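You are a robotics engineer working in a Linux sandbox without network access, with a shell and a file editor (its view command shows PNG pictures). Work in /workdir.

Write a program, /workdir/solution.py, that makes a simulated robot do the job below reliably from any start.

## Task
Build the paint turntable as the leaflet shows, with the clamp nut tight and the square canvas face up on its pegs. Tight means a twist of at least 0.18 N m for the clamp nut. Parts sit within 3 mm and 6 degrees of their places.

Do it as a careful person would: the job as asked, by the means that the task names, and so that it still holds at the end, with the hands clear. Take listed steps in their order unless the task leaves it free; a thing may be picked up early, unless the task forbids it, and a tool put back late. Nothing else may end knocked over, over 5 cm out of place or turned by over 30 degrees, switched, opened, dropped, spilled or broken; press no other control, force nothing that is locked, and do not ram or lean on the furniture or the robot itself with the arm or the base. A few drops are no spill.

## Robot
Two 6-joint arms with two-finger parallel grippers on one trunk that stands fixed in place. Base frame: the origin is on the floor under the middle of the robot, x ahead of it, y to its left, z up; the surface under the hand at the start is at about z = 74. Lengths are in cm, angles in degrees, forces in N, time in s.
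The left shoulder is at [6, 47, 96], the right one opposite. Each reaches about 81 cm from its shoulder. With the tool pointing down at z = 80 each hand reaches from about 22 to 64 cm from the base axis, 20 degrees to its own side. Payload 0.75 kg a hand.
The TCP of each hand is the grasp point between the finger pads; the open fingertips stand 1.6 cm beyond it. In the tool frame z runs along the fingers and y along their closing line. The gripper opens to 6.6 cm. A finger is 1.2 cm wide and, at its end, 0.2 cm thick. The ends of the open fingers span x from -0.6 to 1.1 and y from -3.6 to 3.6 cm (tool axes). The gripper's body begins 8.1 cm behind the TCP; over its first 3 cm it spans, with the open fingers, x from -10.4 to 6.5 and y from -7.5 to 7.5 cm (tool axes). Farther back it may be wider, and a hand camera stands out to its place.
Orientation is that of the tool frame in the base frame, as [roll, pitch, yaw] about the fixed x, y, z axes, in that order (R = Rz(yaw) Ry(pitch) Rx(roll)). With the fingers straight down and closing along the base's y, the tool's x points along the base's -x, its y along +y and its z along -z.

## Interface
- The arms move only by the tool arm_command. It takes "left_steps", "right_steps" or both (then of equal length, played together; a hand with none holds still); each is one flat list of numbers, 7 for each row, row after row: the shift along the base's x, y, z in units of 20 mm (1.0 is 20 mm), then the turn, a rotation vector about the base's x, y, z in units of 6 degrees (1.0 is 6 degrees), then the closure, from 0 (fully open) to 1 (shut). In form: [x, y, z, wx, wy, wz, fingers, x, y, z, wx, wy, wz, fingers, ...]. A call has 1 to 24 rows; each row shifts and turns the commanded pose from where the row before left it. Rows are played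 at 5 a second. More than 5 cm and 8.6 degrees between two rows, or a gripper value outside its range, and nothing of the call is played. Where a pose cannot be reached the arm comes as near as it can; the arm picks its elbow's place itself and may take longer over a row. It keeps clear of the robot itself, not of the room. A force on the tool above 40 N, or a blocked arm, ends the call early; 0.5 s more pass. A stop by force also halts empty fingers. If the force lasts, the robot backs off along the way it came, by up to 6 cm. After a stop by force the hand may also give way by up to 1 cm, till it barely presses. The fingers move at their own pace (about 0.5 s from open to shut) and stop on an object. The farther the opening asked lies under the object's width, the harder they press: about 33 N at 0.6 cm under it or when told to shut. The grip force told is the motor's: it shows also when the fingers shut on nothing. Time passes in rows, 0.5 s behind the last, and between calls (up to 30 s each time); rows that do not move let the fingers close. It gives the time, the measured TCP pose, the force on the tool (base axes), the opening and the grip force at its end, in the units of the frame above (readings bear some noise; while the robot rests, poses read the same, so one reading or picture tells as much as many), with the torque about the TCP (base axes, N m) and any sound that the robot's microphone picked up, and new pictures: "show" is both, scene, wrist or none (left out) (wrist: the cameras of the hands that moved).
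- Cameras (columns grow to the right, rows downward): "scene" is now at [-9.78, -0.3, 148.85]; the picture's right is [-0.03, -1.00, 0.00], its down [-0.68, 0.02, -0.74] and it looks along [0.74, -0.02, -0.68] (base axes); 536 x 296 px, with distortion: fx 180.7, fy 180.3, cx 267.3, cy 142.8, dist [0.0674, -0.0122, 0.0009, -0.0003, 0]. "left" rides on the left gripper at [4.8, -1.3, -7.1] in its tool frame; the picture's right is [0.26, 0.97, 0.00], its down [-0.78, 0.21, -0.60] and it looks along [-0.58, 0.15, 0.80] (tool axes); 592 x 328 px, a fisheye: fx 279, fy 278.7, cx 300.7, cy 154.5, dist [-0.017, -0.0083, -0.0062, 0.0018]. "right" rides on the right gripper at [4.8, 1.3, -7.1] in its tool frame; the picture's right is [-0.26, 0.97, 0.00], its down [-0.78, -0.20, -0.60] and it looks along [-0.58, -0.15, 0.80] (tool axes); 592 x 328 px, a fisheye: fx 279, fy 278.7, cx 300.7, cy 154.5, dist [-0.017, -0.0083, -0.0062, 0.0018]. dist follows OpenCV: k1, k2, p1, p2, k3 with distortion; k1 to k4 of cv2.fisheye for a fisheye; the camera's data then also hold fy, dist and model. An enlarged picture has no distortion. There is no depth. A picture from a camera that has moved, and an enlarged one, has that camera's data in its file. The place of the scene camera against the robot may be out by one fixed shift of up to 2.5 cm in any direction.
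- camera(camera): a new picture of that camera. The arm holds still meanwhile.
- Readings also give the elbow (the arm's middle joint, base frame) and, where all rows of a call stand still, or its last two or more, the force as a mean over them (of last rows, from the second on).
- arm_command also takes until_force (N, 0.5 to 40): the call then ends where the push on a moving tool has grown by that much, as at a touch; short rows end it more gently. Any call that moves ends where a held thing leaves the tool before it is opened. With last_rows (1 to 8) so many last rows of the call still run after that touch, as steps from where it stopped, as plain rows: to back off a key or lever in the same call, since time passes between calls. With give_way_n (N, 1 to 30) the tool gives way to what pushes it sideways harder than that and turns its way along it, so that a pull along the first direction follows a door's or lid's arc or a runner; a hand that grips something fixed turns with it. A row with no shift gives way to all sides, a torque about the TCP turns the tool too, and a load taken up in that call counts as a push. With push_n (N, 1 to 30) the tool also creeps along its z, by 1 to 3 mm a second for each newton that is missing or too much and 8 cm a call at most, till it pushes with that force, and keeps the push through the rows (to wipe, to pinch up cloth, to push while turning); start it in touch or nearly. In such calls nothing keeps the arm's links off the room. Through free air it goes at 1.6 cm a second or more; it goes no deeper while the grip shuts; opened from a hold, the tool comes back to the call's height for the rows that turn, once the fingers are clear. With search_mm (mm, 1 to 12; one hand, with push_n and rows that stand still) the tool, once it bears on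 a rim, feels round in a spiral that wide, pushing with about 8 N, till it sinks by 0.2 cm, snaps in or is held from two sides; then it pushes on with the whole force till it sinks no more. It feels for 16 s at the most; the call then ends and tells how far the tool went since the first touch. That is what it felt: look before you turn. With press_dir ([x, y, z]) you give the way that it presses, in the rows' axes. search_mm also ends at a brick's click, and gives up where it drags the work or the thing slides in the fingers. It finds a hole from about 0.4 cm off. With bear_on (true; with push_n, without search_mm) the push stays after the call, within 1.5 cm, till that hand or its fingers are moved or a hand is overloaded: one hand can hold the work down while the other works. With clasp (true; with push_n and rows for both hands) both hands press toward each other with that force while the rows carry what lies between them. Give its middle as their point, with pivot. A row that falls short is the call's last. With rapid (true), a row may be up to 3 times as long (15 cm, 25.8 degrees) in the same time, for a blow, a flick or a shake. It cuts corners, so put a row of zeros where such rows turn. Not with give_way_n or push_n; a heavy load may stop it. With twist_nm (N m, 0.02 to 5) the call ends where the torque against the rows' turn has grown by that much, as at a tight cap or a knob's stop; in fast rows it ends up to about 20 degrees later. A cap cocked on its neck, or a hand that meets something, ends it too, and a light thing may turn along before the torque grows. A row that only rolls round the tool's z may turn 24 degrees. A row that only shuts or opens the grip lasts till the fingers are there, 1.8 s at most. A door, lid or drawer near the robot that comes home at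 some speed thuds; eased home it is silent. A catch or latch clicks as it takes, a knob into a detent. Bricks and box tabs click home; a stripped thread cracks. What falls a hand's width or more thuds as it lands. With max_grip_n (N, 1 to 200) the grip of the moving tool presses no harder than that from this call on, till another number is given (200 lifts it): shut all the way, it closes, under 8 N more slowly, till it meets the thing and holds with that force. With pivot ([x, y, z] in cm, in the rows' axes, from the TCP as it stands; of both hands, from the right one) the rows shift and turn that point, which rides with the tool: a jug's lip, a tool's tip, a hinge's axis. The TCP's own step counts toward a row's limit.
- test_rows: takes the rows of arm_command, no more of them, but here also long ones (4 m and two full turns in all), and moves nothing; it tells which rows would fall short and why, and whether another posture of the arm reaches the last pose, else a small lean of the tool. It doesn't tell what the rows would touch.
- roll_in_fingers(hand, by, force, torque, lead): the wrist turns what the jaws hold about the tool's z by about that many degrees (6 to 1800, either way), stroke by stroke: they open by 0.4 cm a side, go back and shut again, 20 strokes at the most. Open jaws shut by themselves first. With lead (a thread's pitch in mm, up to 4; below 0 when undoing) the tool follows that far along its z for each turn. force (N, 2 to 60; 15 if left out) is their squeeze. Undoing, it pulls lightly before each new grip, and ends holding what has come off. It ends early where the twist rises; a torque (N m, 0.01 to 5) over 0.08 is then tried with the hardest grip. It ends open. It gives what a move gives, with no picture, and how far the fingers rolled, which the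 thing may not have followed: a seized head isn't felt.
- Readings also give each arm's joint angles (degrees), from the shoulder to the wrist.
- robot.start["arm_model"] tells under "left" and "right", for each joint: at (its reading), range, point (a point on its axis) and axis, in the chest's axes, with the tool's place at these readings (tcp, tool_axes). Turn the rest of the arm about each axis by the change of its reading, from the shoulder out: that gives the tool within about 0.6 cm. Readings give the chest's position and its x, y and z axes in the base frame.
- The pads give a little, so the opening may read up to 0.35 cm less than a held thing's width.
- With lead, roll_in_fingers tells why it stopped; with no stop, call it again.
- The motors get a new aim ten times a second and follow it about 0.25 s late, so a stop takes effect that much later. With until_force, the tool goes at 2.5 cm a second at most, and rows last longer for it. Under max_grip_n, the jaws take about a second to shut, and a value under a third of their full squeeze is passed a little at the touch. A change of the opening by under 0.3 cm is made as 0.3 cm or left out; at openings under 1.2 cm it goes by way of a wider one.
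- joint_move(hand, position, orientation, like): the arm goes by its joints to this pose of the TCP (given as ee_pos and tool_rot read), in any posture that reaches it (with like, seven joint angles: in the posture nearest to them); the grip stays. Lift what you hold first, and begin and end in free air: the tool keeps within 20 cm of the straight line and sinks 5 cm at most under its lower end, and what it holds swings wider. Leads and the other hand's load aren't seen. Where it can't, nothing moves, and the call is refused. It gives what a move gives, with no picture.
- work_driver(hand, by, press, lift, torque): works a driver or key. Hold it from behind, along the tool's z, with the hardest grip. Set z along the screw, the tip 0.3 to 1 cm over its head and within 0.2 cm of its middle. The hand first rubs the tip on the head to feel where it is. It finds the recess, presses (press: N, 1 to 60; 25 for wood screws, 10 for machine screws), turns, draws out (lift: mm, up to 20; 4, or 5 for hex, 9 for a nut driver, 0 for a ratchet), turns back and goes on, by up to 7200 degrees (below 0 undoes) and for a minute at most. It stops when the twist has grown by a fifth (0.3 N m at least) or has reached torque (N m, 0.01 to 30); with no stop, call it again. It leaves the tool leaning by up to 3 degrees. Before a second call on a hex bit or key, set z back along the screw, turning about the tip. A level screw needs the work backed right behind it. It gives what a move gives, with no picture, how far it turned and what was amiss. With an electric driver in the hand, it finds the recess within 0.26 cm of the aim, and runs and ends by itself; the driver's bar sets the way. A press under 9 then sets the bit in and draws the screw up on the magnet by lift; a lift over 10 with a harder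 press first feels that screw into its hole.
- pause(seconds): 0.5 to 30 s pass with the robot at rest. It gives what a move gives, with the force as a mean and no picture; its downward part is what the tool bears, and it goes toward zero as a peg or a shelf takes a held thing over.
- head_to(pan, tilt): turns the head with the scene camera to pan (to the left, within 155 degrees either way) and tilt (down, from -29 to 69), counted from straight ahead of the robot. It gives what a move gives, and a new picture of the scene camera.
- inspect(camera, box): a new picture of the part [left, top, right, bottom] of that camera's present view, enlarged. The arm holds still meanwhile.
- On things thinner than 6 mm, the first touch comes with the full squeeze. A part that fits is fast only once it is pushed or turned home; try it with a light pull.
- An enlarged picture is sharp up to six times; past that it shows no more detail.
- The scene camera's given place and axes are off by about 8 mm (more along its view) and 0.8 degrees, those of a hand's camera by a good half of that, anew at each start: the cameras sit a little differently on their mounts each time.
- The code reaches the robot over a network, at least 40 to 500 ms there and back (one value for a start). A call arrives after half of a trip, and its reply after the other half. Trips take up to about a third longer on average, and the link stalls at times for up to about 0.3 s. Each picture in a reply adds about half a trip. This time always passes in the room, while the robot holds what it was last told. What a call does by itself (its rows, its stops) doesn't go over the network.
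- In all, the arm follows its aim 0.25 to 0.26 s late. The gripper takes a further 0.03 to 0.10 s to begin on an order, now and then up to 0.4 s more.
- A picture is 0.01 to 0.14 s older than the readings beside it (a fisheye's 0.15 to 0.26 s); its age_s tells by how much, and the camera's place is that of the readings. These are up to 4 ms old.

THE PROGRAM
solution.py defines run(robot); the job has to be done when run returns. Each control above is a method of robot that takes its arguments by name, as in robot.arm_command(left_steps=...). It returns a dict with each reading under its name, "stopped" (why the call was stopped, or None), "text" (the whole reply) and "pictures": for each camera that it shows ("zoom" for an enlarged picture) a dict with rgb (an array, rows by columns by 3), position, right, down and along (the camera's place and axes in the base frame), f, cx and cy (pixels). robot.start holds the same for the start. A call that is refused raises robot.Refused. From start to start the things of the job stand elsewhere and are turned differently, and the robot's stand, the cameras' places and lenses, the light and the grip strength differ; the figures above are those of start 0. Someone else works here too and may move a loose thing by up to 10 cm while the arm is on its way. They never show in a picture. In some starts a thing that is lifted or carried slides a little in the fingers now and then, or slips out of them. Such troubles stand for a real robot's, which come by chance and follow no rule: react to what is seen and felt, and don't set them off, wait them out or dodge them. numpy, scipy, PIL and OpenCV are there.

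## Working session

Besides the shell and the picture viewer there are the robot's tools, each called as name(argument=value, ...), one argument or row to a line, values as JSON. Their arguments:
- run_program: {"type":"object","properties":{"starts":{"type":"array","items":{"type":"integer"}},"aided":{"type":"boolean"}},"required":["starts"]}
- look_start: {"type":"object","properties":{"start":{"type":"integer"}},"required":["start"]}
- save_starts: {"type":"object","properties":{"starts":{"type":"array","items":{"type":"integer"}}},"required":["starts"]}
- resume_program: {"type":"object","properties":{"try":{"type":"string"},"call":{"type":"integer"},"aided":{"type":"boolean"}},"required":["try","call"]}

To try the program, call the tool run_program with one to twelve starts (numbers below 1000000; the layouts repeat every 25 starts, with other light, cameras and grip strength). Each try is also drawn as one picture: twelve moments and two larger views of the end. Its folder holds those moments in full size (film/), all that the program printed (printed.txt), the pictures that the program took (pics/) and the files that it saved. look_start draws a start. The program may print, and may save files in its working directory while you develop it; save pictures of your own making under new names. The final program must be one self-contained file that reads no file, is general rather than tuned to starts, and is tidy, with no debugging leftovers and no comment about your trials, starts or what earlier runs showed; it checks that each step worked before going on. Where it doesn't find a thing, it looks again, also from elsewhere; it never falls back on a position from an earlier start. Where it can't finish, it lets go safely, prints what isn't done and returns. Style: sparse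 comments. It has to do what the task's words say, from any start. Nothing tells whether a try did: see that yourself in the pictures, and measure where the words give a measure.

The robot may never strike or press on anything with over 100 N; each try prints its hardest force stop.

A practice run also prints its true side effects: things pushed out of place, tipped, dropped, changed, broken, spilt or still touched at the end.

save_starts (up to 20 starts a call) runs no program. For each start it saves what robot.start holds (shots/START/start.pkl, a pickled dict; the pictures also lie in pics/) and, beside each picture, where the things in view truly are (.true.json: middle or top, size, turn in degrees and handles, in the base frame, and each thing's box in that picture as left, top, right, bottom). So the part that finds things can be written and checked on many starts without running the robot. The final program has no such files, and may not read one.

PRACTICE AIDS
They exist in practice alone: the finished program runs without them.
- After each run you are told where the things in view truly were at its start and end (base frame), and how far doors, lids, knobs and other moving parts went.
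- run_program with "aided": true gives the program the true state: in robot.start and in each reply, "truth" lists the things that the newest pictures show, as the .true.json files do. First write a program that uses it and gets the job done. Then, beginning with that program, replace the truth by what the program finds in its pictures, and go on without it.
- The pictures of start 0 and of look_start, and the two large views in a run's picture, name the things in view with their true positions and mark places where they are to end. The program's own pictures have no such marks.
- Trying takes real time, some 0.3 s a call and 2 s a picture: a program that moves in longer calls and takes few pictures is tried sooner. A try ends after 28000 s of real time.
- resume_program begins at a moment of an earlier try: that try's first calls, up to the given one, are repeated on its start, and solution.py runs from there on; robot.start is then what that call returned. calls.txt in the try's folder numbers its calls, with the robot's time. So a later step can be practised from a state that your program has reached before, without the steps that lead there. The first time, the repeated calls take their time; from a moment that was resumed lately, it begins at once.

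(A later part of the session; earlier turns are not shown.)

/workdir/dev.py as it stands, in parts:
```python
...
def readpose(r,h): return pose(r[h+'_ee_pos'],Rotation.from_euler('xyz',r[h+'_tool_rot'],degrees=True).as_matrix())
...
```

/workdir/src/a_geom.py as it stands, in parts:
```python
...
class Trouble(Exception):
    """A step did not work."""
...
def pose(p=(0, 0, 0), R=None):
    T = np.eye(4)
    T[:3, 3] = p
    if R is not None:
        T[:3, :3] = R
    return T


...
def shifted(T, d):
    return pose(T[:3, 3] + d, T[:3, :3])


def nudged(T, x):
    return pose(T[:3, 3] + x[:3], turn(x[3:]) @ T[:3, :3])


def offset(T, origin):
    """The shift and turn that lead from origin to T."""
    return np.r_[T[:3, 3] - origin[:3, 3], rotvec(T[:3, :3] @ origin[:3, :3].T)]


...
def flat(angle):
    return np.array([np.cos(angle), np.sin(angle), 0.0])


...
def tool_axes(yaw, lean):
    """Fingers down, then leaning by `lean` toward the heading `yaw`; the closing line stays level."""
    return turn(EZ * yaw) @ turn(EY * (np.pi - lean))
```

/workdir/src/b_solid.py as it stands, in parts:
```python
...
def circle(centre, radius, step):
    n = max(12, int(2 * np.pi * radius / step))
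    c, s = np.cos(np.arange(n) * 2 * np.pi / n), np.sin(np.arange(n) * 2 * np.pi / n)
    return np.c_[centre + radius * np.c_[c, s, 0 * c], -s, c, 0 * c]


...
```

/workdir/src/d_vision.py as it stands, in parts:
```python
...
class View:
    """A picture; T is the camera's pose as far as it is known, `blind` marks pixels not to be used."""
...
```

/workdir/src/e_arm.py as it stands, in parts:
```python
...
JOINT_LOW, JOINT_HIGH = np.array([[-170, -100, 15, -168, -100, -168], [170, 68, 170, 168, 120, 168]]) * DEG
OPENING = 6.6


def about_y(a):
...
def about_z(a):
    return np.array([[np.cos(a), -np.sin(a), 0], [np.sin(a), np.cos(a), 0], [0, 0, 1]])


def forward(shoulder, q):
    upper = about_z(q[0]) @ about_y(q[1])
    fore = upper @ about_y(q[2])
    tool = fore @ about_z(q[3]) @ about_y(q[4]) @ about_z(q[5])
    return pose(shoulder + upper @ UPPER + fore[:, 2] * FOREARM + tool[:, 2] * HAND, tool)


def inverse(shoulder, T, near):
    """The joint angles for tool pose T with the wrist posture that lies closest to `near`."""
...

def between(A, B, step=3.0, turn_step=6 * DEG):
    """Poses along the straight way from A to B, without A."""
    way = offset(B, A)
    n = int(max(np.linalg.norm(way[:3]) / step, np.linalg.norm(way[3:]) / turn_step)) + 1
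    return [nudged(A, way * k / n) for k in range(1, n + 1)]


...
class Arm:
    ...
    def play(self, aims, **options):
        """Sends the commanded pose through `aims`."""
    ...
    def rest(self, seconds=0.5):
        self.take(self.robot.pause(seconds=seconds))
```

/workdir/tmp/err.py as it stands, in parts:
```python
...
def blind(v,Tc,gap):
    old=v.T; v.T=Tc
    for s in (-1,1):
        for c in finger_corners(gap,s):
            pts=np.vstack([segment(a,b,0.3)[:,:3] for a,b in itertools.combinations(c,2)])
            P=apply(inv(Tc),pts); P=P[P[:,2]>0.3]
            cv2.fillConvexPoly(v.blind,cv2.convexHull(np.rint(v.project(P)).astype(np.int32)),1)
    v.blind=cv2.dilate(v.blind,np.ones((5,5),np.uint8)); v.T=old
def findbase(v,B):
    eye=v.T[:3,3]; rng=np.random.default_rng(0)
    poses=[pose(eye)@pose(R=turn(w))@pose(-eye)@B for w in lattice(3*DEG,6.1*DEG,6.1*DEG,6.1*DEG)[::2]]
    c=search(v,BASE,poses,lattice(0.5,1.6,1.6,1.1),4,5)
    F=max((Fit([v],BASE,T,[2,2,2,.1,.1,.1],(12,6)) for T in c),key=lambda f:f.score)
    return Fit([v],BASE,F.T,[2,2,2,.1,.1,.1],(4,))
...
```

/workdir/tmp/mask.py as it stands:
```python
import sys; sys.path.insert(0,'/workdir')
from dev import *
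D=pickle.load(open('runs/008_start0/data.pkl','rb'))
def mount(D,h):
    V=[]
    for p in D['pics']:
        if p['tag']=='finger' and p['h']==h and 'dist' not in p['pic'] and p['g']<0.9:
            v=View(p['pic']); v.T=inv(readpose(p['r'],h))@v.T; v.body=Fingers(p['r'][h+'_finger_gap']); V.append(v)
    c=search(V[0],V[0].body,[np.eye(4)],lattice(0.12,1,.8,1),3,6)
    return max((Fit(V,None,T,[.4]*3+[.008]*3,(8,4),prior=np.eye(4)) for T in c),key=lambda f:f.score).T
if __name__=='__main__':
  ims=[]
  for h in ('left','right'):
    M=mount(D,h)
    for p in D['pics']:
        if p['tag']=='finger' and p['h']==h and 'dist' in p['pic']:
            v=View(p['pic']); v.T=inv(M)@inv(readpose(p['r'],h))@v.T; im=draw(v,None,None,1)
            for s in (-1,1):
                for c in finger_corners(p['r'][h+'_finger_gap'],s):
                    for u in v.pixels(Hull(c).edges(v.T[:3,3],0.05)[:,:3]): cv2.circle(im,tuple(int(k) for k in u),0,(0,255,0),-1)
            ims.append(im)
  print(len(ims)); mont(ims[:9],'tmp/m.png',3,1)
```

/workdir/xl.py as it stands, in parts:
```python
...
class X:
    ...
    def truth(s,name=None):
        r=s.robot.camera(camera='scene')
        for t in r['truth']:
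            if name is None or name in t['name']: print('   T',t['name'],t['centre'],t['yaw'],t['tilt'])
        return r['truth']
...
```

```bash
cd /workdir; cat > tmp/sid.py <<'E'
import sys; sys.path.insert(0,'/workdir')
from dev import *
log=pickle.load(open('runs/014_start0/data.pkl','rb')); print('rest',log[0][2]/DEG)
im=np.full((800,1600,3),255,np.uint8); cols=[(255,0,0),(0,0,255),(0,160,0),(200,0,200),(0,160,200),(90,90,90)]
for k,j in enumerate((1,2,0,4)):
    L=[l for l in log if l[0]==('ramp',j)]; ox,oy=(k%2)*800,(k//2)*400+200
    cv2.line(im,(ox,oy),(ox+790,oy),(0,0,0)); 
    for y in np.arange(-1,1.1,.25): cv2.line(im,(ox,int(oy-y*130)),(ox+790,int(oy-y*130)),(220,220,220))
    for i,l in enumerate(L):
        cv2.circle(im,(ox+i*13,int(oy-l[1][0][j]/DEG*130)),2,(0,0,0),-1)
        for m in range(6): cv2.circle(im,(ox+i*13,int(oy-(l[2]-L[0][2])[m]/DEG*130)),4 if m==j else 2,cols[m],-1)
    print(j,L[-1][3]-L[0][3])
cv2.imwrite('tmp/m.png',im)
for a,b in zip(log,log[1:]):
    if b[0][0]=='pulse': print(b[0],(b[2]-a[2])/DEG,round(b[3]-a[3],1))
E
python3 tmp/sid.py
```

```text
rest [-0.23  1.06 -0.65  0.84  0.45 -0.43]
1 53.80000000000001
2 54.000000000000014
0 53.69999999999999
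4 53.99999999999997
('pulse', 1, 1, 0.6) [ 0.02 -0.05 -0.16 -0.11  0.41  0.08] 1.2
('pulse', 1, 1, -0.6) [-0.01  0.04 -0.15 -0.01 -0.29 -0.01] 1.1
('pulse', 1, 1, 0.8) [-0.01  0.02  0.    0.01  0.17 -0.01] 1.1
('pulse', 1, 1, -0.8) [-0.01  0.01 -0.05  0.11 -0.07 -0.06] 1.1
('pulse', 1, 1, 1) [ 0.   -0.03  0.17  0.   -0.14  0.  ] 1.2
('pulse', 1, 1, -1) [ 0.01  0.03  0.11 -0.11 -0.03  0.06] 1.2
('pulse', 1, 1, 1.2) [-0.01  0.18  0.13  0.04 -0.01 -0.12] 1.1
('pulse', 1, 1, -1.2) [-0.   -0.01 -0.03 -0.01 -0.16  0.  ] 1.2
('pulse', 1, 1, 1.5) [ 0.03  0.21 -0.18 -0.01  0.47  0.14] 1.2
('pulse', 1, 1, -1.5) [-0.03 -0.1   0.08 -0.01 -0.49 -0.03] 1.1
('pulse', 1, 1, 2) [ 0.01  0.81 -0.47 -0.09  0.86  0.16] 1.1
('pulse', 1, 1, -2) [ 0.01 -0.28  0.19  0.19 -0.52 -0.48] 1.2
('pulse', 1, 3, 0.6) [-0.01 -0.01  0.15 -0.    0.35  0.09] 1.5
('pulse', 1, 3, -0.6) [ 0.02 -0.    0.3  -0.02 -0.8   0.02] 1.5
('pulse', 1, 3, 0.8) [ 0.01  0.06 -0.05 -0.1   0.3   0.06] 1.5
('pulse', 1, 3, -0.8) [-0.01  0.01 -0.31  0.11  0.09 -0.06] 1.7
('pulse', 1, 3, 1) [-0.02  0.3  -0.04  0.13  0.14 -0.08] 1.5
('pulse', 1, 3, -1) [-0.01  0.02 -0.03  0.    0.01 -0.01] 1.5
('pulse', 1, 3, 1.2) [-0.02  0.17  0.19 -0.21 -0.05  0.09] 1.6
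('pulse', 1, 3, -1.2) [ 0.03 -0.08 -0.01 -0.04 -0.01  0.14] 1.5
('pulse', 1, 3, 1.5) [-0.02  0.93  0.02 -0.1   0.25  0.23] 1.5
('pulse', 1, 3, -1.5) [ 0.03 -0.06 -0.21  0.08 -0.23 -0.01] 1.5
('pulse', 1, 3, 2) [ 0.    1.14  0.3   0.01 -0.04 -0.29] 1.6
('pulse', 1, 3, -2) [-0.   -1.08  0.17  0.06 -0.49 -0.04] 1.5
('pulse', 2, 1, 0.3) [ 0.04 -1.19  0.49 -0.03  0.3   0.05] 1.1
('pulse', 2, 1, -0.3) [-0.02 -0.02  0.13  0.01 -0.11 -0.02] 1.2
('pulse', 2, 1, 0.45) [-0.03 -0.01  0.14  0.03  0.48 -0.04] 1.1
('pulse', 2, 1, -0.45) [ 0.02 -0.08 -0.07  0.07 -0.16  0.08] 1.1
('pulse', 2, 1, 0.6) [ 0.02  0.    0.17 -0.08  0.13 -0.04] 1.2
('pulse', 2, 1, -0.6) [-0.02 -0.11  0.15 -0.01 -0.34 -0.02] 1.2
('pulse', 2, 1, 0.75) [0.02 0.01 0.08 0.01 0.21 0.01] 1.1
('pulse', 2, 1, -0.75) [-0.01 -0.02 -0.09  0.08 -0.19  0.04] 1.2
('pulse', 2, 1, 0.9) [-0.01  0.02  0.04 -0.08  0.24 -0.07] 1.1
('pulse', 2, 1, -0.9) [ 0.02 -0.04  0.17 -0.01 -0.32  0.03] 1.2
('pulse', 2, 1, 1.3) [-0.03 -0.03  0.36  0.03  0.37 -0.04] 1.1
('pulse', 2, 1, -1.3) [ 0.01 -0.04 -0.26  0.1  -0.11 -0.04] 1.1
('pulse', 2, 3, 0.3) [-0.11 -0.08  0.17  0.03 -0.09 -0.12] 1.5
('pulse', 2, 3, -0.3) [-0.01  0.   -0.04  0.    0.04 -0.01] 1.6
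('pulse', 2, 3, 0.45) [ 0.06  0.01  0.22 -0.2   0.27  0.06] 1.5
('pulse', 2, 3, -0.45) [-0.01  0.    0.08  0.11 -0.38 -0.07] 1.5
('pulse', 2, 3, 0.6) [ 0.01 -0.12  0.73 -0.   -0.01  0.12] 1.6
('pulse', 2, 3, -0.6) [-0.03 -0.07  0.24  0.   -0.27 -0.03] 1.5
('pulse', 2, 3, 0.75) [0.04 0.03 0.39 0.03 0.59 0.04] 1.5
('pulse', 2, 3, -0.75) [-0.02 -0.02 -0.07 -0.01 -0.21 -0.01] 1.5
('pulse', 2, 3, 0.9) [-0.02 -0.04  1.12 -0.09 -0.08  0.12] 1.6
('pulse', 2, 3, -0.9) [ 0.02 -0.05 -0.1  -0.01 -0.05  0.03] 1.5
('pulse', 2, 3, 1.3) [-0.    0.01  0.94 -0.08 -0.15  0.04] 1.5
('pulse', 2, 3, -1.3) [ 0.   -0.05  0.2   0.1  -0.15  0.05] 1.5
```

View /workdir/tmp/m.png

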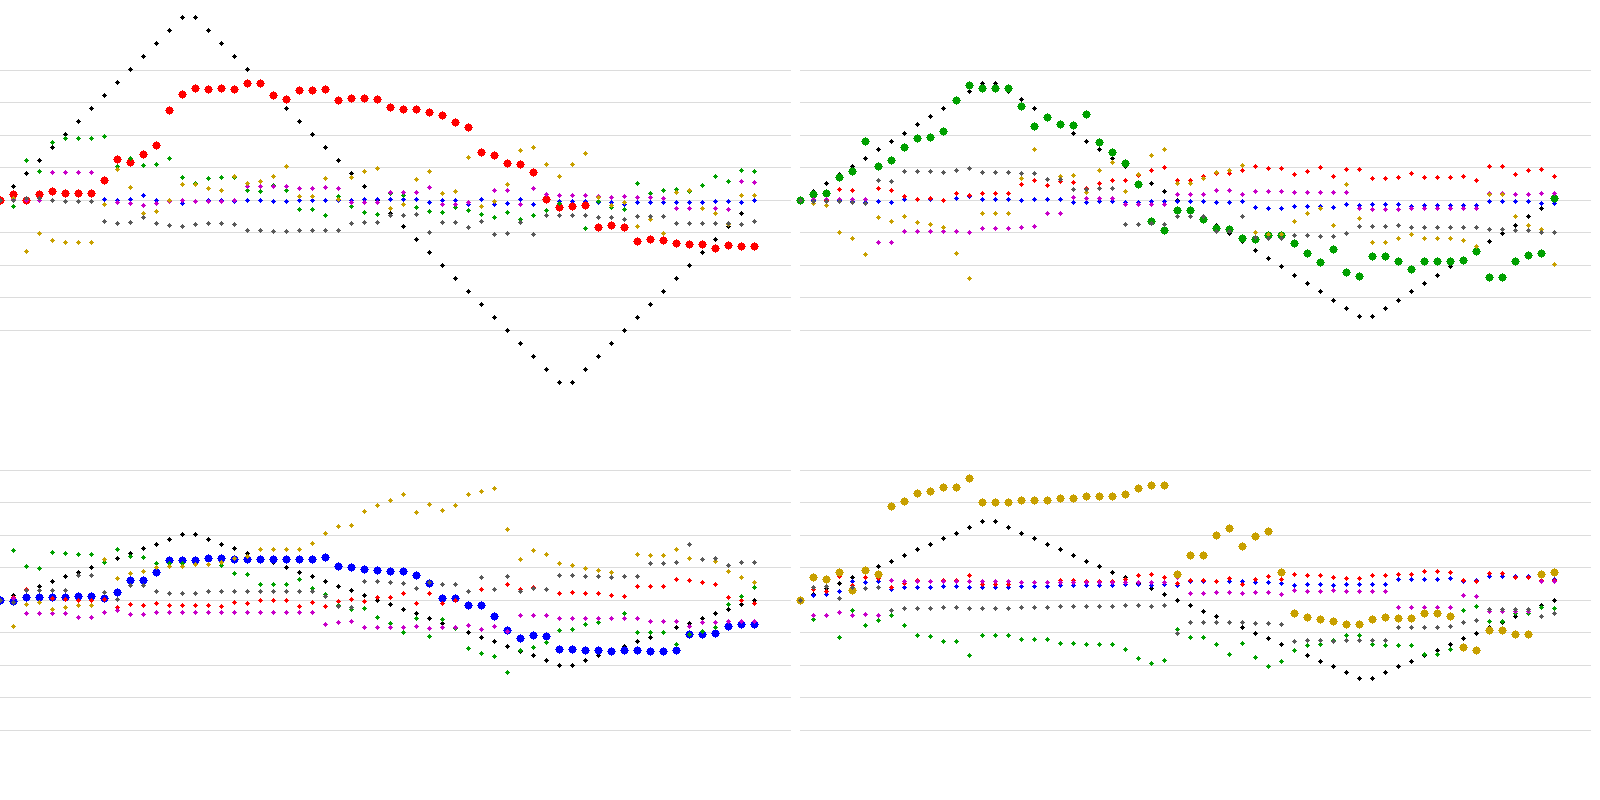

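```bash
cd /workdir; cat > tmp/sid2.py <<'E'
import sys; sys.path.insert(0,'/workdir')
from dev import *
log=pickle.load(open('runs/014_start0/data.pkl','rb'))
im=np.full((800,1600,3),255,np.uint8); cols=[(255,0,0),(0,0,255),(0,160,0),(200,0,200),(0,160,200),(90,90,90)]
sh=np.array([6,-47,96.]); T0=log[0][4]; q0=inverse(sh,T0,np.zeros(6))-log[0][2]; Z=about_z(q0[0]).T
for k,j in enumerate((1,2,0,4)):
    L=[l for l in log if l[0]==('ramp',j)]; ox,oy=(k%2)*800,(k//2)*400+200
    for y in np.arange(-1,1.1,.1): cv2.line(im,(ox,int(oy-y*190)),(ox+790,int(oy-y*190)),(220,220,220))
    C0=forward(sh,q0); P=[]
    for i,l in enumerate(L):
        c=offset(forward(sh,q0+l[1][0]),C0); r=offset(l[4],L[0][4])
        P.append(np.r_[Z@c[:3],(Z@c[3:])[1]/DEG/2,Z@r[:3],(Z@r[3:])[1]/DEG/2])
    P=np.array(P)
    for m in range(4):
        cv2.polylines(im,[np.c_[ox+np.arange(len(P))*13,oy-P[:,m]*190].astype(np.int32)],False,cols[m],1)
        for i in range(len(P)): cv2.circle(im,(ox+i*13,int(oy-P[i,4+m]*190)),3,cols[m],-1)
cv2.imwrite('tmp/m.png',im)
E
python3 tmp/sid2.py
```

```text
(no output)
```

View /workdir/tmp/m.png

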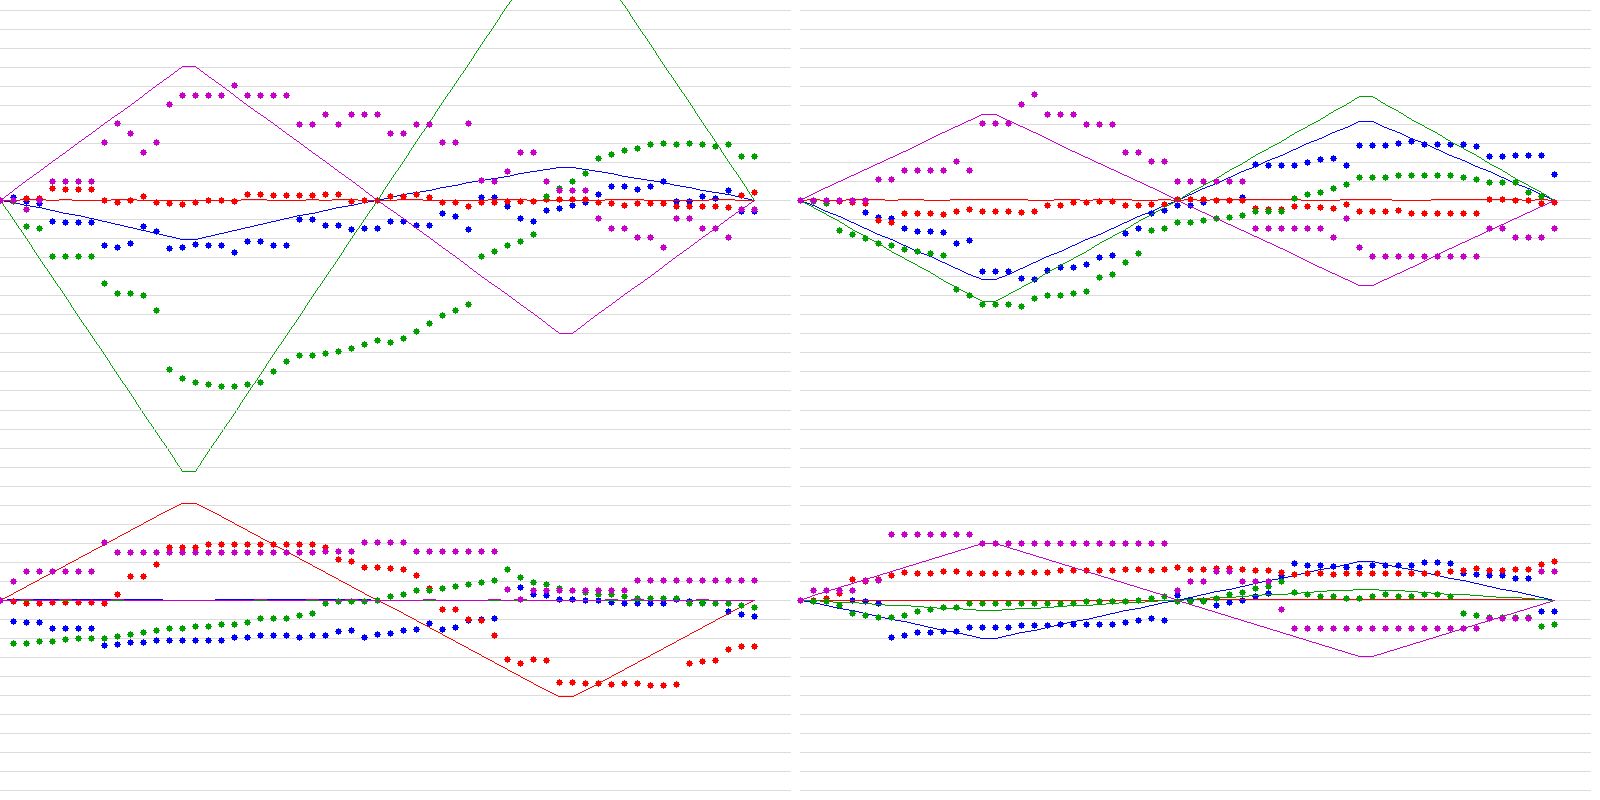

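```bash
cd /workdir; cat > solution.py <<'E'
import sys; sys.path.insert(0,'/workdir')
from dev import *
def run(robot):
    L,R=Arm(robot,'left'),Arm(robot,'right'); rng=np.random.default_rng(0)
    L.go(pose([25,45,110],tool_axes(0,0)))
    a=R; log=[]
    a.go(pose([43,-7,88],tool_axes(45*DEG,5*DEG))); a.rest(30)
    C=a.aim
    def do(tag,T):
        a.play([T,T,T]); p=robot.camera(camera='right')['pictures']['right']
        log.append((tag,T,p,{k:v for k,v in a.reply.items() if k not in('pictures','text','truth')}))
    for i in range(6): do('0',C)
    for d in (flat(135*DEG),flat(45*DEG)):
        for x in np.r_[np.linspace(0,1,13),np.linspace(1,-1,25),np.linspace(-1,0,13)]: do('r',shifted(C,d*x*0.5))
    pickle.dump(log,open('data.pkl','wb'))
E
```

```text
(no output)
```

run_program(
  starts=[0],
  aided=true,
)

```text
start 0: the program ran to its end; ended at 217 s after 219 calls; force stops 0; side effects: none; picture: runs/015_start0/film.png
truly, at the start (base frame, cm): thrust bearing middle [30.4, 17.9, 75.4], turned 171.0 degrees; turntable hub middle [40.3, 24.5, 77.5], turned -90.0 degrees; turntable arm middle [51.3, 28.6, 75.5], turned -80.0 degrees; turntable arm middle [56.8, 26.0, 75.5], turned -90.0 degrees; thick washer middle [43.8, 15.3, 75.1], turned 20.0 degrees; canvas peg middle [40.2, 19.5, 77.0], turned -88.0 degrees; canvas peg middle [61.5, 31.9, 77.0], turned -167.0 degrees; canvas peg middle [48.7, 14.2, 77.0], turned -155.0 degrees; canvas peg middle [29.1, 27.6, 77.0], turned 117.0 degrees; square canvas middle [45.8, -41.6, 82.5], turned -90.0 degrees; splash wall middle [45.8, -21.9, 80.4], turned 0.0 degrees; splash wall middle [45.8, -26.4, 80.4], turned 0.0 degrees; splash wall middle [45.8, -30.9, 80.4],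 turned 0.0 degrees; splash wall middle [45.8, -35.4, 80.4], turned 0.0 degrees; clamp nut middle [63.6, 27.0, 75.2], turned 63.0 degrees; turntable base middle [45.8, -4.0, 77.2], turned -90.0 degrees
truly, at the end (base frame, cm): thrust bearing middle [30.4, 17.9, 75.4], turned 171.0 degrees; turntable hub middle [40.3, 24.5, 77.5], turned -90.0 degrees; turntable arm middle [51.3, 28.6, 75.5], turned -80.0 degrees; turntable arm middle [56.8, 26.0, 75.5], turned -90.0 degrees; thick washer middle [43.8, 15.3, 75.1], turned 20.0 degrees; canvas peg middle [40.2, 19.5, 77.0], turned -88.0 degrees; canvas peg middle [61.5, 31.9, 77.0], turned -167.0 degrees; canvas peg middle [48.7, 14.2, 77.0], turned -155.0 degrees; canvas peg middle [29.1, 27.6, 77.0], turned 117.0 degrees; square canvas middle [45.8, -41.6, 82.5], turned -90.0 degrees; splash wall middle [45.8, -21.9, 80.4], turned 0.0 degrees; splash wall middle [45.8, -26.4, 80.4], turned 0.0 degrees; splash wall middle [45.8, -30.9, 80.4], turned 0.0 degrees; splash wall middle [45.8, -35.4, 80.4], turned 0.0 degrees; clamp nut middle [63.6, 27.0, 75.2], turned 63.0 degrees; turntable base middle [45.8, -4.0, 77.2], turned -90.0 degrees
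```

```bash
cd /workdir; cat > tmp/sid3.py <<'E'
import sys; sys.path.insert(0,'/workdir'); sys.path.insert(0,'/workdir/tmp')
from dev import *
from mask import mount
from err import blind, findbase
log=pickle.load(open('runs/015_start0/data.pkl','rb'))
h='right'; M=mount(pickle.load(open('runs/008_start0/data.pkl','rb')),h); B=pose([45.8,-4,BOARD]); E=None
Z=about_z(45*DEG).T; f=lambda o:np.r_[Z@o[:3],(Z@o[3:])/DEG/2][[0,1,2,4]]; P=[]; 
for i,(tag,C,p,r) in enumerate(log):
    v=View(p); Tr=readpose(r,h)
    if i==0: Tc=inv(M)@inv(Tr)@v.T; Tv=inv(Tr)@v.T
    Tp=v.T@inv(Tv); v.T=Tr@Tc; blind(v,Tc,6.6)
    F=findbase(v,B) if E is None else Fit([v],BASE,E,[2,2,2,.1,.1,.1],(8,3)); E=F.T
    Tt=B@inv(F.T)@Tr
    if i==0: O=(C,Tr,Tt,Tp)
    P.append([f(offset(a,b)) for a,b in zip((C,Tr,Tt,Tp),O)])
    if i<32: print(P[-1][0][:2],r['right_joint angles'],r['right_ee_pos'],r['right_tool_rot'],p['position'],p['along'])
P=np.array(P)
im=np.full((1000,1600,3),255,np.uint8); cols=[(0,0,0),(0,0,255),(0,160,0),(255,0,0)]
for m in range(4):
    oy=125+250*m
    for y in np.arange(-.5,.51,.1): cv2.line(im,(0,int(oy-y*230)),(1600,int(oy-y*230)),(220,220,220))
    for k in range(4): cv2.polylines(im,[np.c_[np.arange(len(P))*14,oy-P[:,k,m]*230].astype(np.int32)],False,cols[k],2 if k else 1)
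cv2.imwrite('tmp/m.png',im)
E
python3 tmp/sid3.py
```

```text
[0. 0.] [47.0, 40.2, 0.0, 64.4, 0.7, 71.2, 1.7] [42.95, -7.08, 87.61] [179.2, 4.2, -135.0] [ 38.36 -10.02  94.37] [ 0.55  0.35 -0.76]
[0. 0.] [47.0, 40.2, 0.0, 64.4, 0.7, 71.2, 1.7] [42.95, -7.07, 87.61] [179.2, 4.2, -135.0] [ 38.35 -10.02  94.37] [ 0.55  0.35 -0.76]
[0. 0.] [47.0, 40.2, 0.0, 64.4, 0.7, 71.3, 1.7] [42.95, -7.07, 87.61] [179.2, 4.2, -135.0] [ 38.35 -10.02  94.37] [ 0.55  0.35 -0.76]
[0. 0.] [47.0, 40.2, 0.0, 64.4, 0.7, 71.3, 1.7] [42.95, -7.07, 87.61] [179.2, 4.2, -135.0] [ 38.35 -10.02  94.37] [ 0.55  0.35 -0.76]
[0. 0.] [47.0, 40.2, 0.0, 64.4, 0.7, 71.3, 1.7] [42.94, -7.07, 87.61] [179.2, 4.2, -135.0] [ 38.35 -10.02  94.37] [ 0.55  0.35 -0.76]
[0. 0.] [47.0, 40.2, 0.0, 64.4, 0.7, 71.3, 1.7] [42.94, -7.07, 87.61] [179.2, 4.2, -135.0] [ 38.34 -10.02  94.37] [ 0.55  0.35 -0.76]
[0. 0.] [47.0, 40.2, 0.0, 64.4, 0.7, 71.3, 1.7] [42.94, -7.07, 87.61] [179.2, 4.2, -135.0] [ 38.34 -10.01  94.37] [ 0.55  0.35 -0.76]
[0.   0.04] [47.0, 40.2, 0.0, 64.4, 0.7, 71.3, 1.7] [42.94, -7.06, 87.61] [179.2, 4.2, -135.0] [ 38.34 -10.01  94.37] [ 0.55  0.35 -0.76]
[-0.    0.08] [47.0, 40.2, 0.0, 64.4, 0.7, 71.3, 1.8] [42.94, -7.06, 87.61] [179.2, 4.2, -135.0] [ 38.33 -10.    94.38] [ 0.55  0.35 -0.76]
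[-0.    0.13] [47.0, 40.2, 0.0, 64.4, 0.7, 71.3, 1.8] [42.93, -7.06, 87.61] [179.2, 4.2, -135.0] [ 38.33 -10.    94.38] [ 0.55  0.35 -0.76]
[0.   0.17] [47.0, 40.2, 0.0, 64.3, 0.7, 71.3, 1.8] [42.93, -7.05, 87.62] [179.2, 4.2, -135.0] [38.33 -9.99 94.38] [ 0.55  0.35 -0.76]
[0.   0.21] [47.1, 40.2, 0.0, 64.4, 0.7, 71.3, 1.9] [42.88, -6.99, 87.64] [179.2, 4.2, -135.1] [38.28 -9.93 94.4 ] [ 0.55  0.35 -0.76]
[-0.    0.25] [47.1, 40.2, 0.0, 64.4, 0.7, 71.3, 1.9] [42.87, -6.99, 87.63] [179.2, 4.2, -135.1] [38.27 -9.93 94.39] [ 0.55  0.35 -0.76]
[0.   0.29] [47.2, 40.2, 0.0, 64.4, 0.7, 71.3, 2.0] [42.83, -6.95, 87.63] [179.2, 4.2, -135.1] [38.23 -9.89 94.4 ] [ 0.55  0.35 -0.76]
[0.   0.33] [47.2, 40.2, 0.0, 64.4, 0.7, 71.3, 2.0] [42.8, -6.92, 87.64] [179.2, 4.2, -135.1] [38.18 -9.84 94.39] [ 0.55  0.35 -0.76]
[-0.    0.38] [47.2, 40.2, 0.0, 64.3, 0.6, 71.3, 2.0] [42.8, -6.91, 87.65] [179.2, 4.2, -135.1] [38.18 -9.83 94.39] [ 0.55  0.35 -0.76]
[-0.    0.42] [47.4, 40.2, 0.0, 64.3, 0.6, 71.3, 2.2] [42.65, -6.8, 87.64] [179.2, 4.2, -135.0] [38.05 -9.74 94.4 ] [ 0.55  0.35 -0.76]
[0.   0.46] [47.4, 40.2, 0.0, 64.3, 0.6, 71.3, 2.2] [42.64, -6.8, 87.64] [179.2, 4.2, -135.0] [38.04 -9.74 94.39] [ 0.55  0.35 -0.76]
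[-0.   0.5] [47.4, 40.2, 0.0, 64.4, 0.6, 71.3, 2.2] [42.63, -6.8, 87.63] [179.2, 4.2, -135.0] [38.03 -9.75 94.39] [ 0.55  0.35 -0.76]
[-0.   0.5] [47.4, 40.2, 0.0, 64.4, 0.6, 71.3, 2.2] [42.62, -6.81, 87.62] [179.2, 4.2, -135.0] [38.02 -9.75 94.38] [ 0.55  0.35 -0.76]
[0.   0.46] [47.4, 40.2, 0.0, 64.4, 0.6, 71.3, 2.2] [42.61, -6.81, 87.61] [179.2, 4.1, -135.0] [38.01 -9.75 94.37] [ 0.55  0.35 -0.76]
[-0.    0.42] [47.4, 40.2, 0.0, 64.4, 0.6, 71.3, 2.2] [42.6, -6.82, 87.62] [179.2, 4.1, -135.0] [38.01 -9.75 94.39] [ 0.55  0.35 -0.76]
[-0.    0.38] [47.4, 40.2, 0.0, 64.4, 0.6, 71.3, 2.2] [42.61, -6.81, 87.64] [179.2, 4.1, -135.0] [38.01 -9.75 94.4 ] [ 0.55  0.35 -0.76]
[0.   0.33] [47.4, 40.2, 0.0, 64.4, 0.6, 71.3, 2.2] [42.61, -6.8, 87.64] [179.2, 4.1, -135.0] [38.02 -9.74 94.41] [ 0.55  0.35 -0.76]
[0.   0.29] [47.4, 40.2, 0.0, 64.4, 0.6, 71.3, 2.2] [42.62, -6.8, 87.65] [179.2, 4.2, -135.0] [38.02 -9.74 94.41] [ 0.55  0.35 -0.76]
[-0.    0.25] [47.4, 40.2, 0.0, 64.4, 0.6, 71.3, 2.2] [42.62, -6.8, 87.65] [179.2, 4.2, -135.0] [38.03 -9.74 94.41] [ 0.55  0.35 -0.76]
[0.   0.21] [47.4, 40.1, 0.0, 64.4, 0.6, 71.3, 2.2] [42.62, -6.81, 87.65] [179.2, 4.2, -135.0] [38.03 -9.75 94.41] [ 0.55  0.35 -0.76]
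[0.   0.17] [47.4, 40.1, 0.0, 64.4, 0.6, 71.3, 2.2] [42.62, -6.82, 87.65] [179.2, 4.2, -135.0] [38.03 -9.75 94.41] [ 0.55  0.35 -0.76]
[-0.    0.13] [47.4, 40.1, 0.0, 64.4, 0.6, 71.3, 2.2] [42.63, -6.82, 87.65] [179.2, 4.2, -135.0] [38.04 -9.76 94.41] [ 0.55  0.35 -0.76]
[-0.    0.08] [47.4, 40.1, 0.0, 64.4, 0.6, 71.3, 2.2] [42.64, -6.82, 87.66] [179.2, 4.2, -135.0] [38.05 -9.76 94.42] [ 0.55  0.35 -0.76]
[0.   0.04] [47.3, 40.1, 0.0, 64.4, 0.6, 71.3, 2.0] [42.76, -6.9, 87.67] [179.2, 4.2, -135.0] [38.16 -9.84 94.43] [ 0.55  0.35 -0.76]
[0. 0.] [47.3, 40.1, 0.0, 64.4, 0.6, 71.3, 2.0] [42.77, -6.91, 87.67] [179.2, 4.2, -135.0] [38.16 -9.85 94.43] [ 0.55  0.35 -0.76]
```

View /workdir/tmp/m.png

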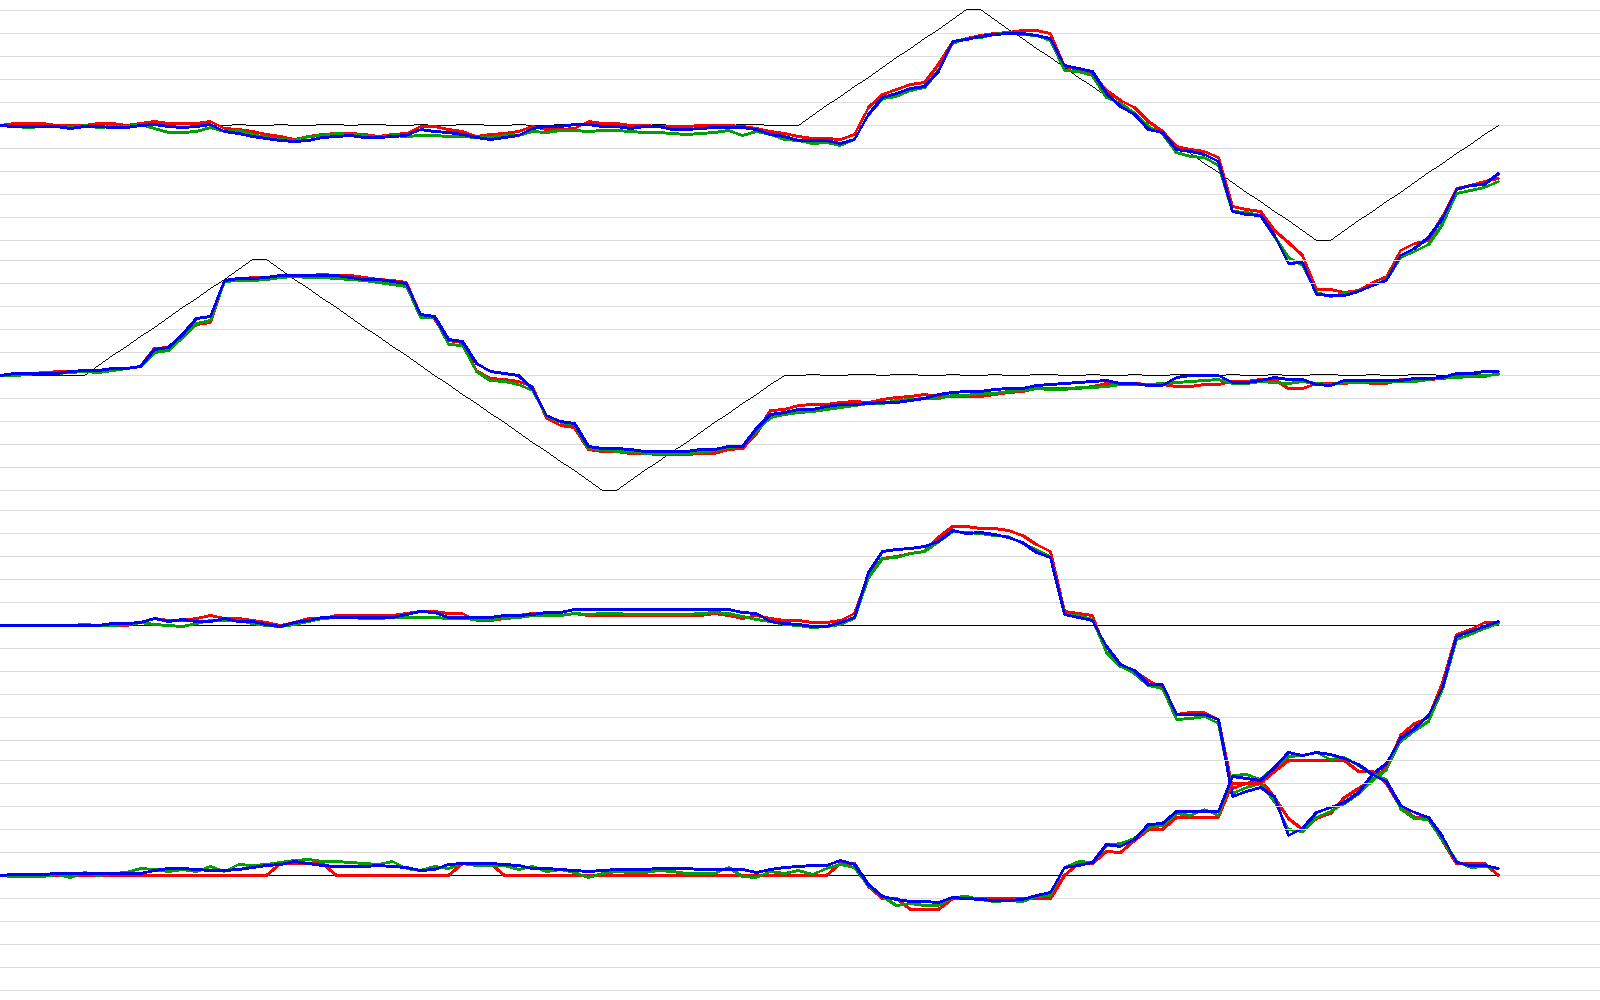

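```bash
cd /workdir
python3 - <<'E'
s=open('/workdir/src/e_arm.py').read()
a=s.index('def between('); 
s=s[:a]+'''def jacobian(shoulder, q, point=(0, 0, 0)):
    """How a point of the tool shifts and how the tool turns with each joint."""
    now = forward(shoulder, q) @ pose(point)
    return np.array([offset(forward(shoulder, q + d) @ pose(point), now) for d in np.eye(6) * 1e-5]).T * 1e5


def between(A, B, step=3.0, turn_step=6 * DEG):
    """Poses along the straight way from A to B, without A."""
    way = offset(B, A)
    n = int(max(np.linalg.norm(way[:3]) / step, np.linalg.norm(way[3:]) / turn_step)) + 1
    return [nudged(A, way * k / n) for k in range(1, n + 1)]


class Friction:
    """Learns by how much each joint's command has to lead it.

    The state holds each joint's sag, its friction band, and a shift of the commanded pose as a whole.
    """

    def __init__(self):
        self.state = np.r_[np.array([0, -0.4, -0.2, 0, 0, 0, 0.22, 0.75, 0.35, 0.2, 0.25, 0.22]) * DEG, 0, 0, 0]
        self.cov = np.diag(np.r_[np.array([0.1, 0.5, 0.4, 0.2, 0.3, 0.2] + [0.05, 0.15, 0.1, 0.05, 0.05, 0.05]) * DEG,
                                 0.4, 0.4, 0.4] ** 2)

    def lead(self, way):
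        return self.state[:6] + self.state[6:12] * way

    def loosen(self, travel, shift=0.0):
        sag = (0.01 * DEG + 0.01 * travel) * np.array([0.3, 1, 1, 0.7, 1, 0.5])
        self.cov += np.diag(np.r_[sag, 0.3 * sag, [shift] * 3] ** 2)

    def learn(self, way, surplus, J):
        """`surplus` tells how far each joint fell short of its goal."""
        rows = np.c_[np.eye(6), np.diag(way), np.linalg.solve(J.T @ J + 1e-3 * np.eye(6), J[:3].T)][way != 0]
        gain = self.cov @ rows.T @ np.linalg.inv(rows @ self.cov @ rows.T + np.eye(len(rows)) * (0.06 * DEG) ** 2)
        self.state = self.state + gain @ surplus[way != 0]
        self.cov = self.cov - gain @ rows @ self.cov
        self.state[6:12] = np.clip(self.state[6:12], 0.08 * DEG, 1.4 * DEG)


class Arm:
    """One arm, moved in true poses: `zero` holds what its joint readings lack of the truth."""

    def __init__(self, robot, name):
        self.robot, self.name, self.side = robot, name, 1 if name == "left" else -1
        self.shoulder = np.array([6.0, 47 * self.side, robot.start["chest position"][2]])
        self.zero, self.friction = np.zeros(6), Friction()
        self.closure, self.squeeze = 0.0, 200
        self.take(robot.start)
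        self.aim = self.led(self.read, 0)
        if np.linalg.norm(offset(self.told, pose(R=tool_axes(0, 0)))[3:]) < 2.5 * DEG:
            self.aim[:3, :3] = tool_axes(0, 0)

    def take(self, reply):
        """Blends the rounded readings into one set of joint angles."""
        told = {key[len(self.name) + 1:]: value for key, value in reply.items() if key.startswith(self.name + "_")}
        self.told = pose(told["ee_pos"], Rotation.from_euler("xyz", told["tool_rot"], degrees=True).as_matrix())
        q = np.delete(told["joint angles"], 2) * DEG * np.where([1, 0, 0, 1, 0, 1], -self.side, 1)
        weight = np.repeat([1 / 0.012, 1 / (0.05 * DEG)], 3)
        J = jacobian(self.shoulder, q) * weight[:, None]
        miss = offset(self.told, forward(self.shoulder, q)) * weight
        self.read = q + np.linalg.solve(J.T @ J + np.eye(6) / (0.03 * DEG) ** 2, J.T @ miss)
        self.gap, self.grip_force, self.reply = told["finger_gap"], told["gripper_force"], reply

    @property
    def T(self):
        return forward(self.shoulder, self.read + self.zero)

    def joints(self, T, near=None):
        return inverse(self.shoulder, T, self.read if near is None else near) - self.zero

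    def led(self, q, way):
        """The commanded pose that brings the joints to q when they come the given way."""
        return shifted(forward(self.shoulder, q + self.friction.lead(way)), self.friction.state[12:])

    def play(self, aims, **options):
        """Sends the commanded pose through `aims`."""
        poses = [self.aim]
        for aim in aims:
            poses += between(poses[-1], aim, 4.8, 8.4 * DEG)
        rows = [np.r_[offset(b, a) / ([2] * 3 + [6 * DEG] * 3), self.closure] for a, b in zip(poses, poses[1:])]
        for k in range(0, len(rows), 24):
            steps = [float(v) for v in np.concatenate(rows[k:k + 24])]
            self.take(self.robot.arm_command(**{self.name + "_steps": steps}, max_grip_n=self.squeeze, **options))
            if self.reply["stopped"]:
                self.aim = self.led(self.read, 0)
                self.friction.loosen(60 * DEG, 0.6)
                raise Trouble(f"the {self.name} arm was stopped: {self.reply['stopped']}")
        self.aim = poses[-1]

    def follow(self, path, free=True):
        """Moves through joint angles, leading each joint by its friction, and eases off at the end."""
        start, aims, way = self.read, [], np.zeros(6)
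        for q, last in zip(path, [start] + path):
            way = np.where(np.abs(q - last) > 0.02 * DEG, np.sign(q - last), way)
            aims.append(self.led(q, way))
        self.play(aims + aims[-1:] * 2 + [self.led(path[-1], 0)])
        if free:
            self.friction.loosen(np.abs(path[-1] - start).max())
            self.friction.learn(way, path[-1] - self.read, jacobian(self.shoulder, self.read))

    def go(self, *stops, step=3.0, free=True):
        poses, path = [self.T], [self.read]
        for T in stops:
            poses += between(poses[-1], T, step)
        for T in poses[1:]:
            path.append(self.joints(T, path[-1]))
        self.follow(path[1:], free)

    def error(self, T, point, weight):
        return offset(T @ pose(point), self.T @ pose(point)) * weight

    def inch(self, T, point=(0, 0, 0), weight=FINE, free=True):
        """A small move with those joints that gain more than their stick-slip spoils."""
        J = jacobian(self.shoulder, self.read + self.zero, point) * np.array(weight)[:, None]
        error, options = self.error(T, point, weight), []
        for used in itertools.product((0, 1), repeat=6):
            K = J * used
            step = np.linalg.solve(K.T @ K + 1e-2 * np.eye(6), K.T @ error)
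            options.append((((K @ step - error) ** 2).sum() + (K ** 2).sum() * (0.07 * DEG) ** 2, step))
        self.follow([self.read + min(options, key=lambda item: item[0])[1]], free)

    def settle(self, T, within=0.06, point=(0, 0, 0), weight=FINE, tries=7):
        for _ in range(tries):
            miss = np.linalg.norm(self.error(T, point, weight))
            if miss < within:
                return True
            self.go(T) if miss > 0.5 else self.inch(T, point, weight)
        return False

    def fingers(self, gap, squeeze=200):
        self.closure, self.squeeze = float(np.clip(1 - gap / OPENING, 0, 1)), squeeze
        self.play([self.aim] * 4)

    def rest(self, seconds=0.5):
        self.take(self.robot.pause(seconds=seconds))


'''
s=s.replace("OPENING = 6.6\n","OPENING = 6.6\nFINE = (1, 1, 0.3, 3, 3, 3)\n")
open('/workdir/src/e_arm.py','w').write(s)
E
cat > solution.py <<'E'
import sys,time; sys.path.insert(0,'/workdir')
from dev import *
def run(robot):
    t0=time.time()
    L,R=Arm(robot,'left'),Arm(robot,'right'); rng=np.random.default_rng(0)
    L.go(pose([25,45,110],tool_axes(0,0)))
    a=R
    for p,yaw,lean in (([45.8,-4,90],45,10),([52,-4,88],45,25),([38,-20,95],0,0)):
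        T=pose(p,tool_axes(yaw*DEG,lean*DEG))
        a.go(T); print('go',offset(a.T,T)*[1,1,1,57,57,57])
        for k in range(4):
            a.inch(T); print('  ',k,offset(a.T,T)*[1,1,1,57,57,57])
        print('  fr',a.friction.state[:12]/DEG,a.friction.state[12:])
        for d in ([0,0,-.3],[0,0,-.3],[0,0,-.3],[.1,0,0],[0,.1,0],[-.2,0,0],[0,0,2]):
            T=shifted(T,d); o=[]
            for k in range(3):
                a.inch(T); o.append(offset(a.T,T)[:3])
            print(d,*o,offset(a.T,T)[3:]/DEG)
        a.rest(10); print('rest',offset(a.T,T)[:3])
    print(time.time()-t0)
E
```

```text
(no output)
```

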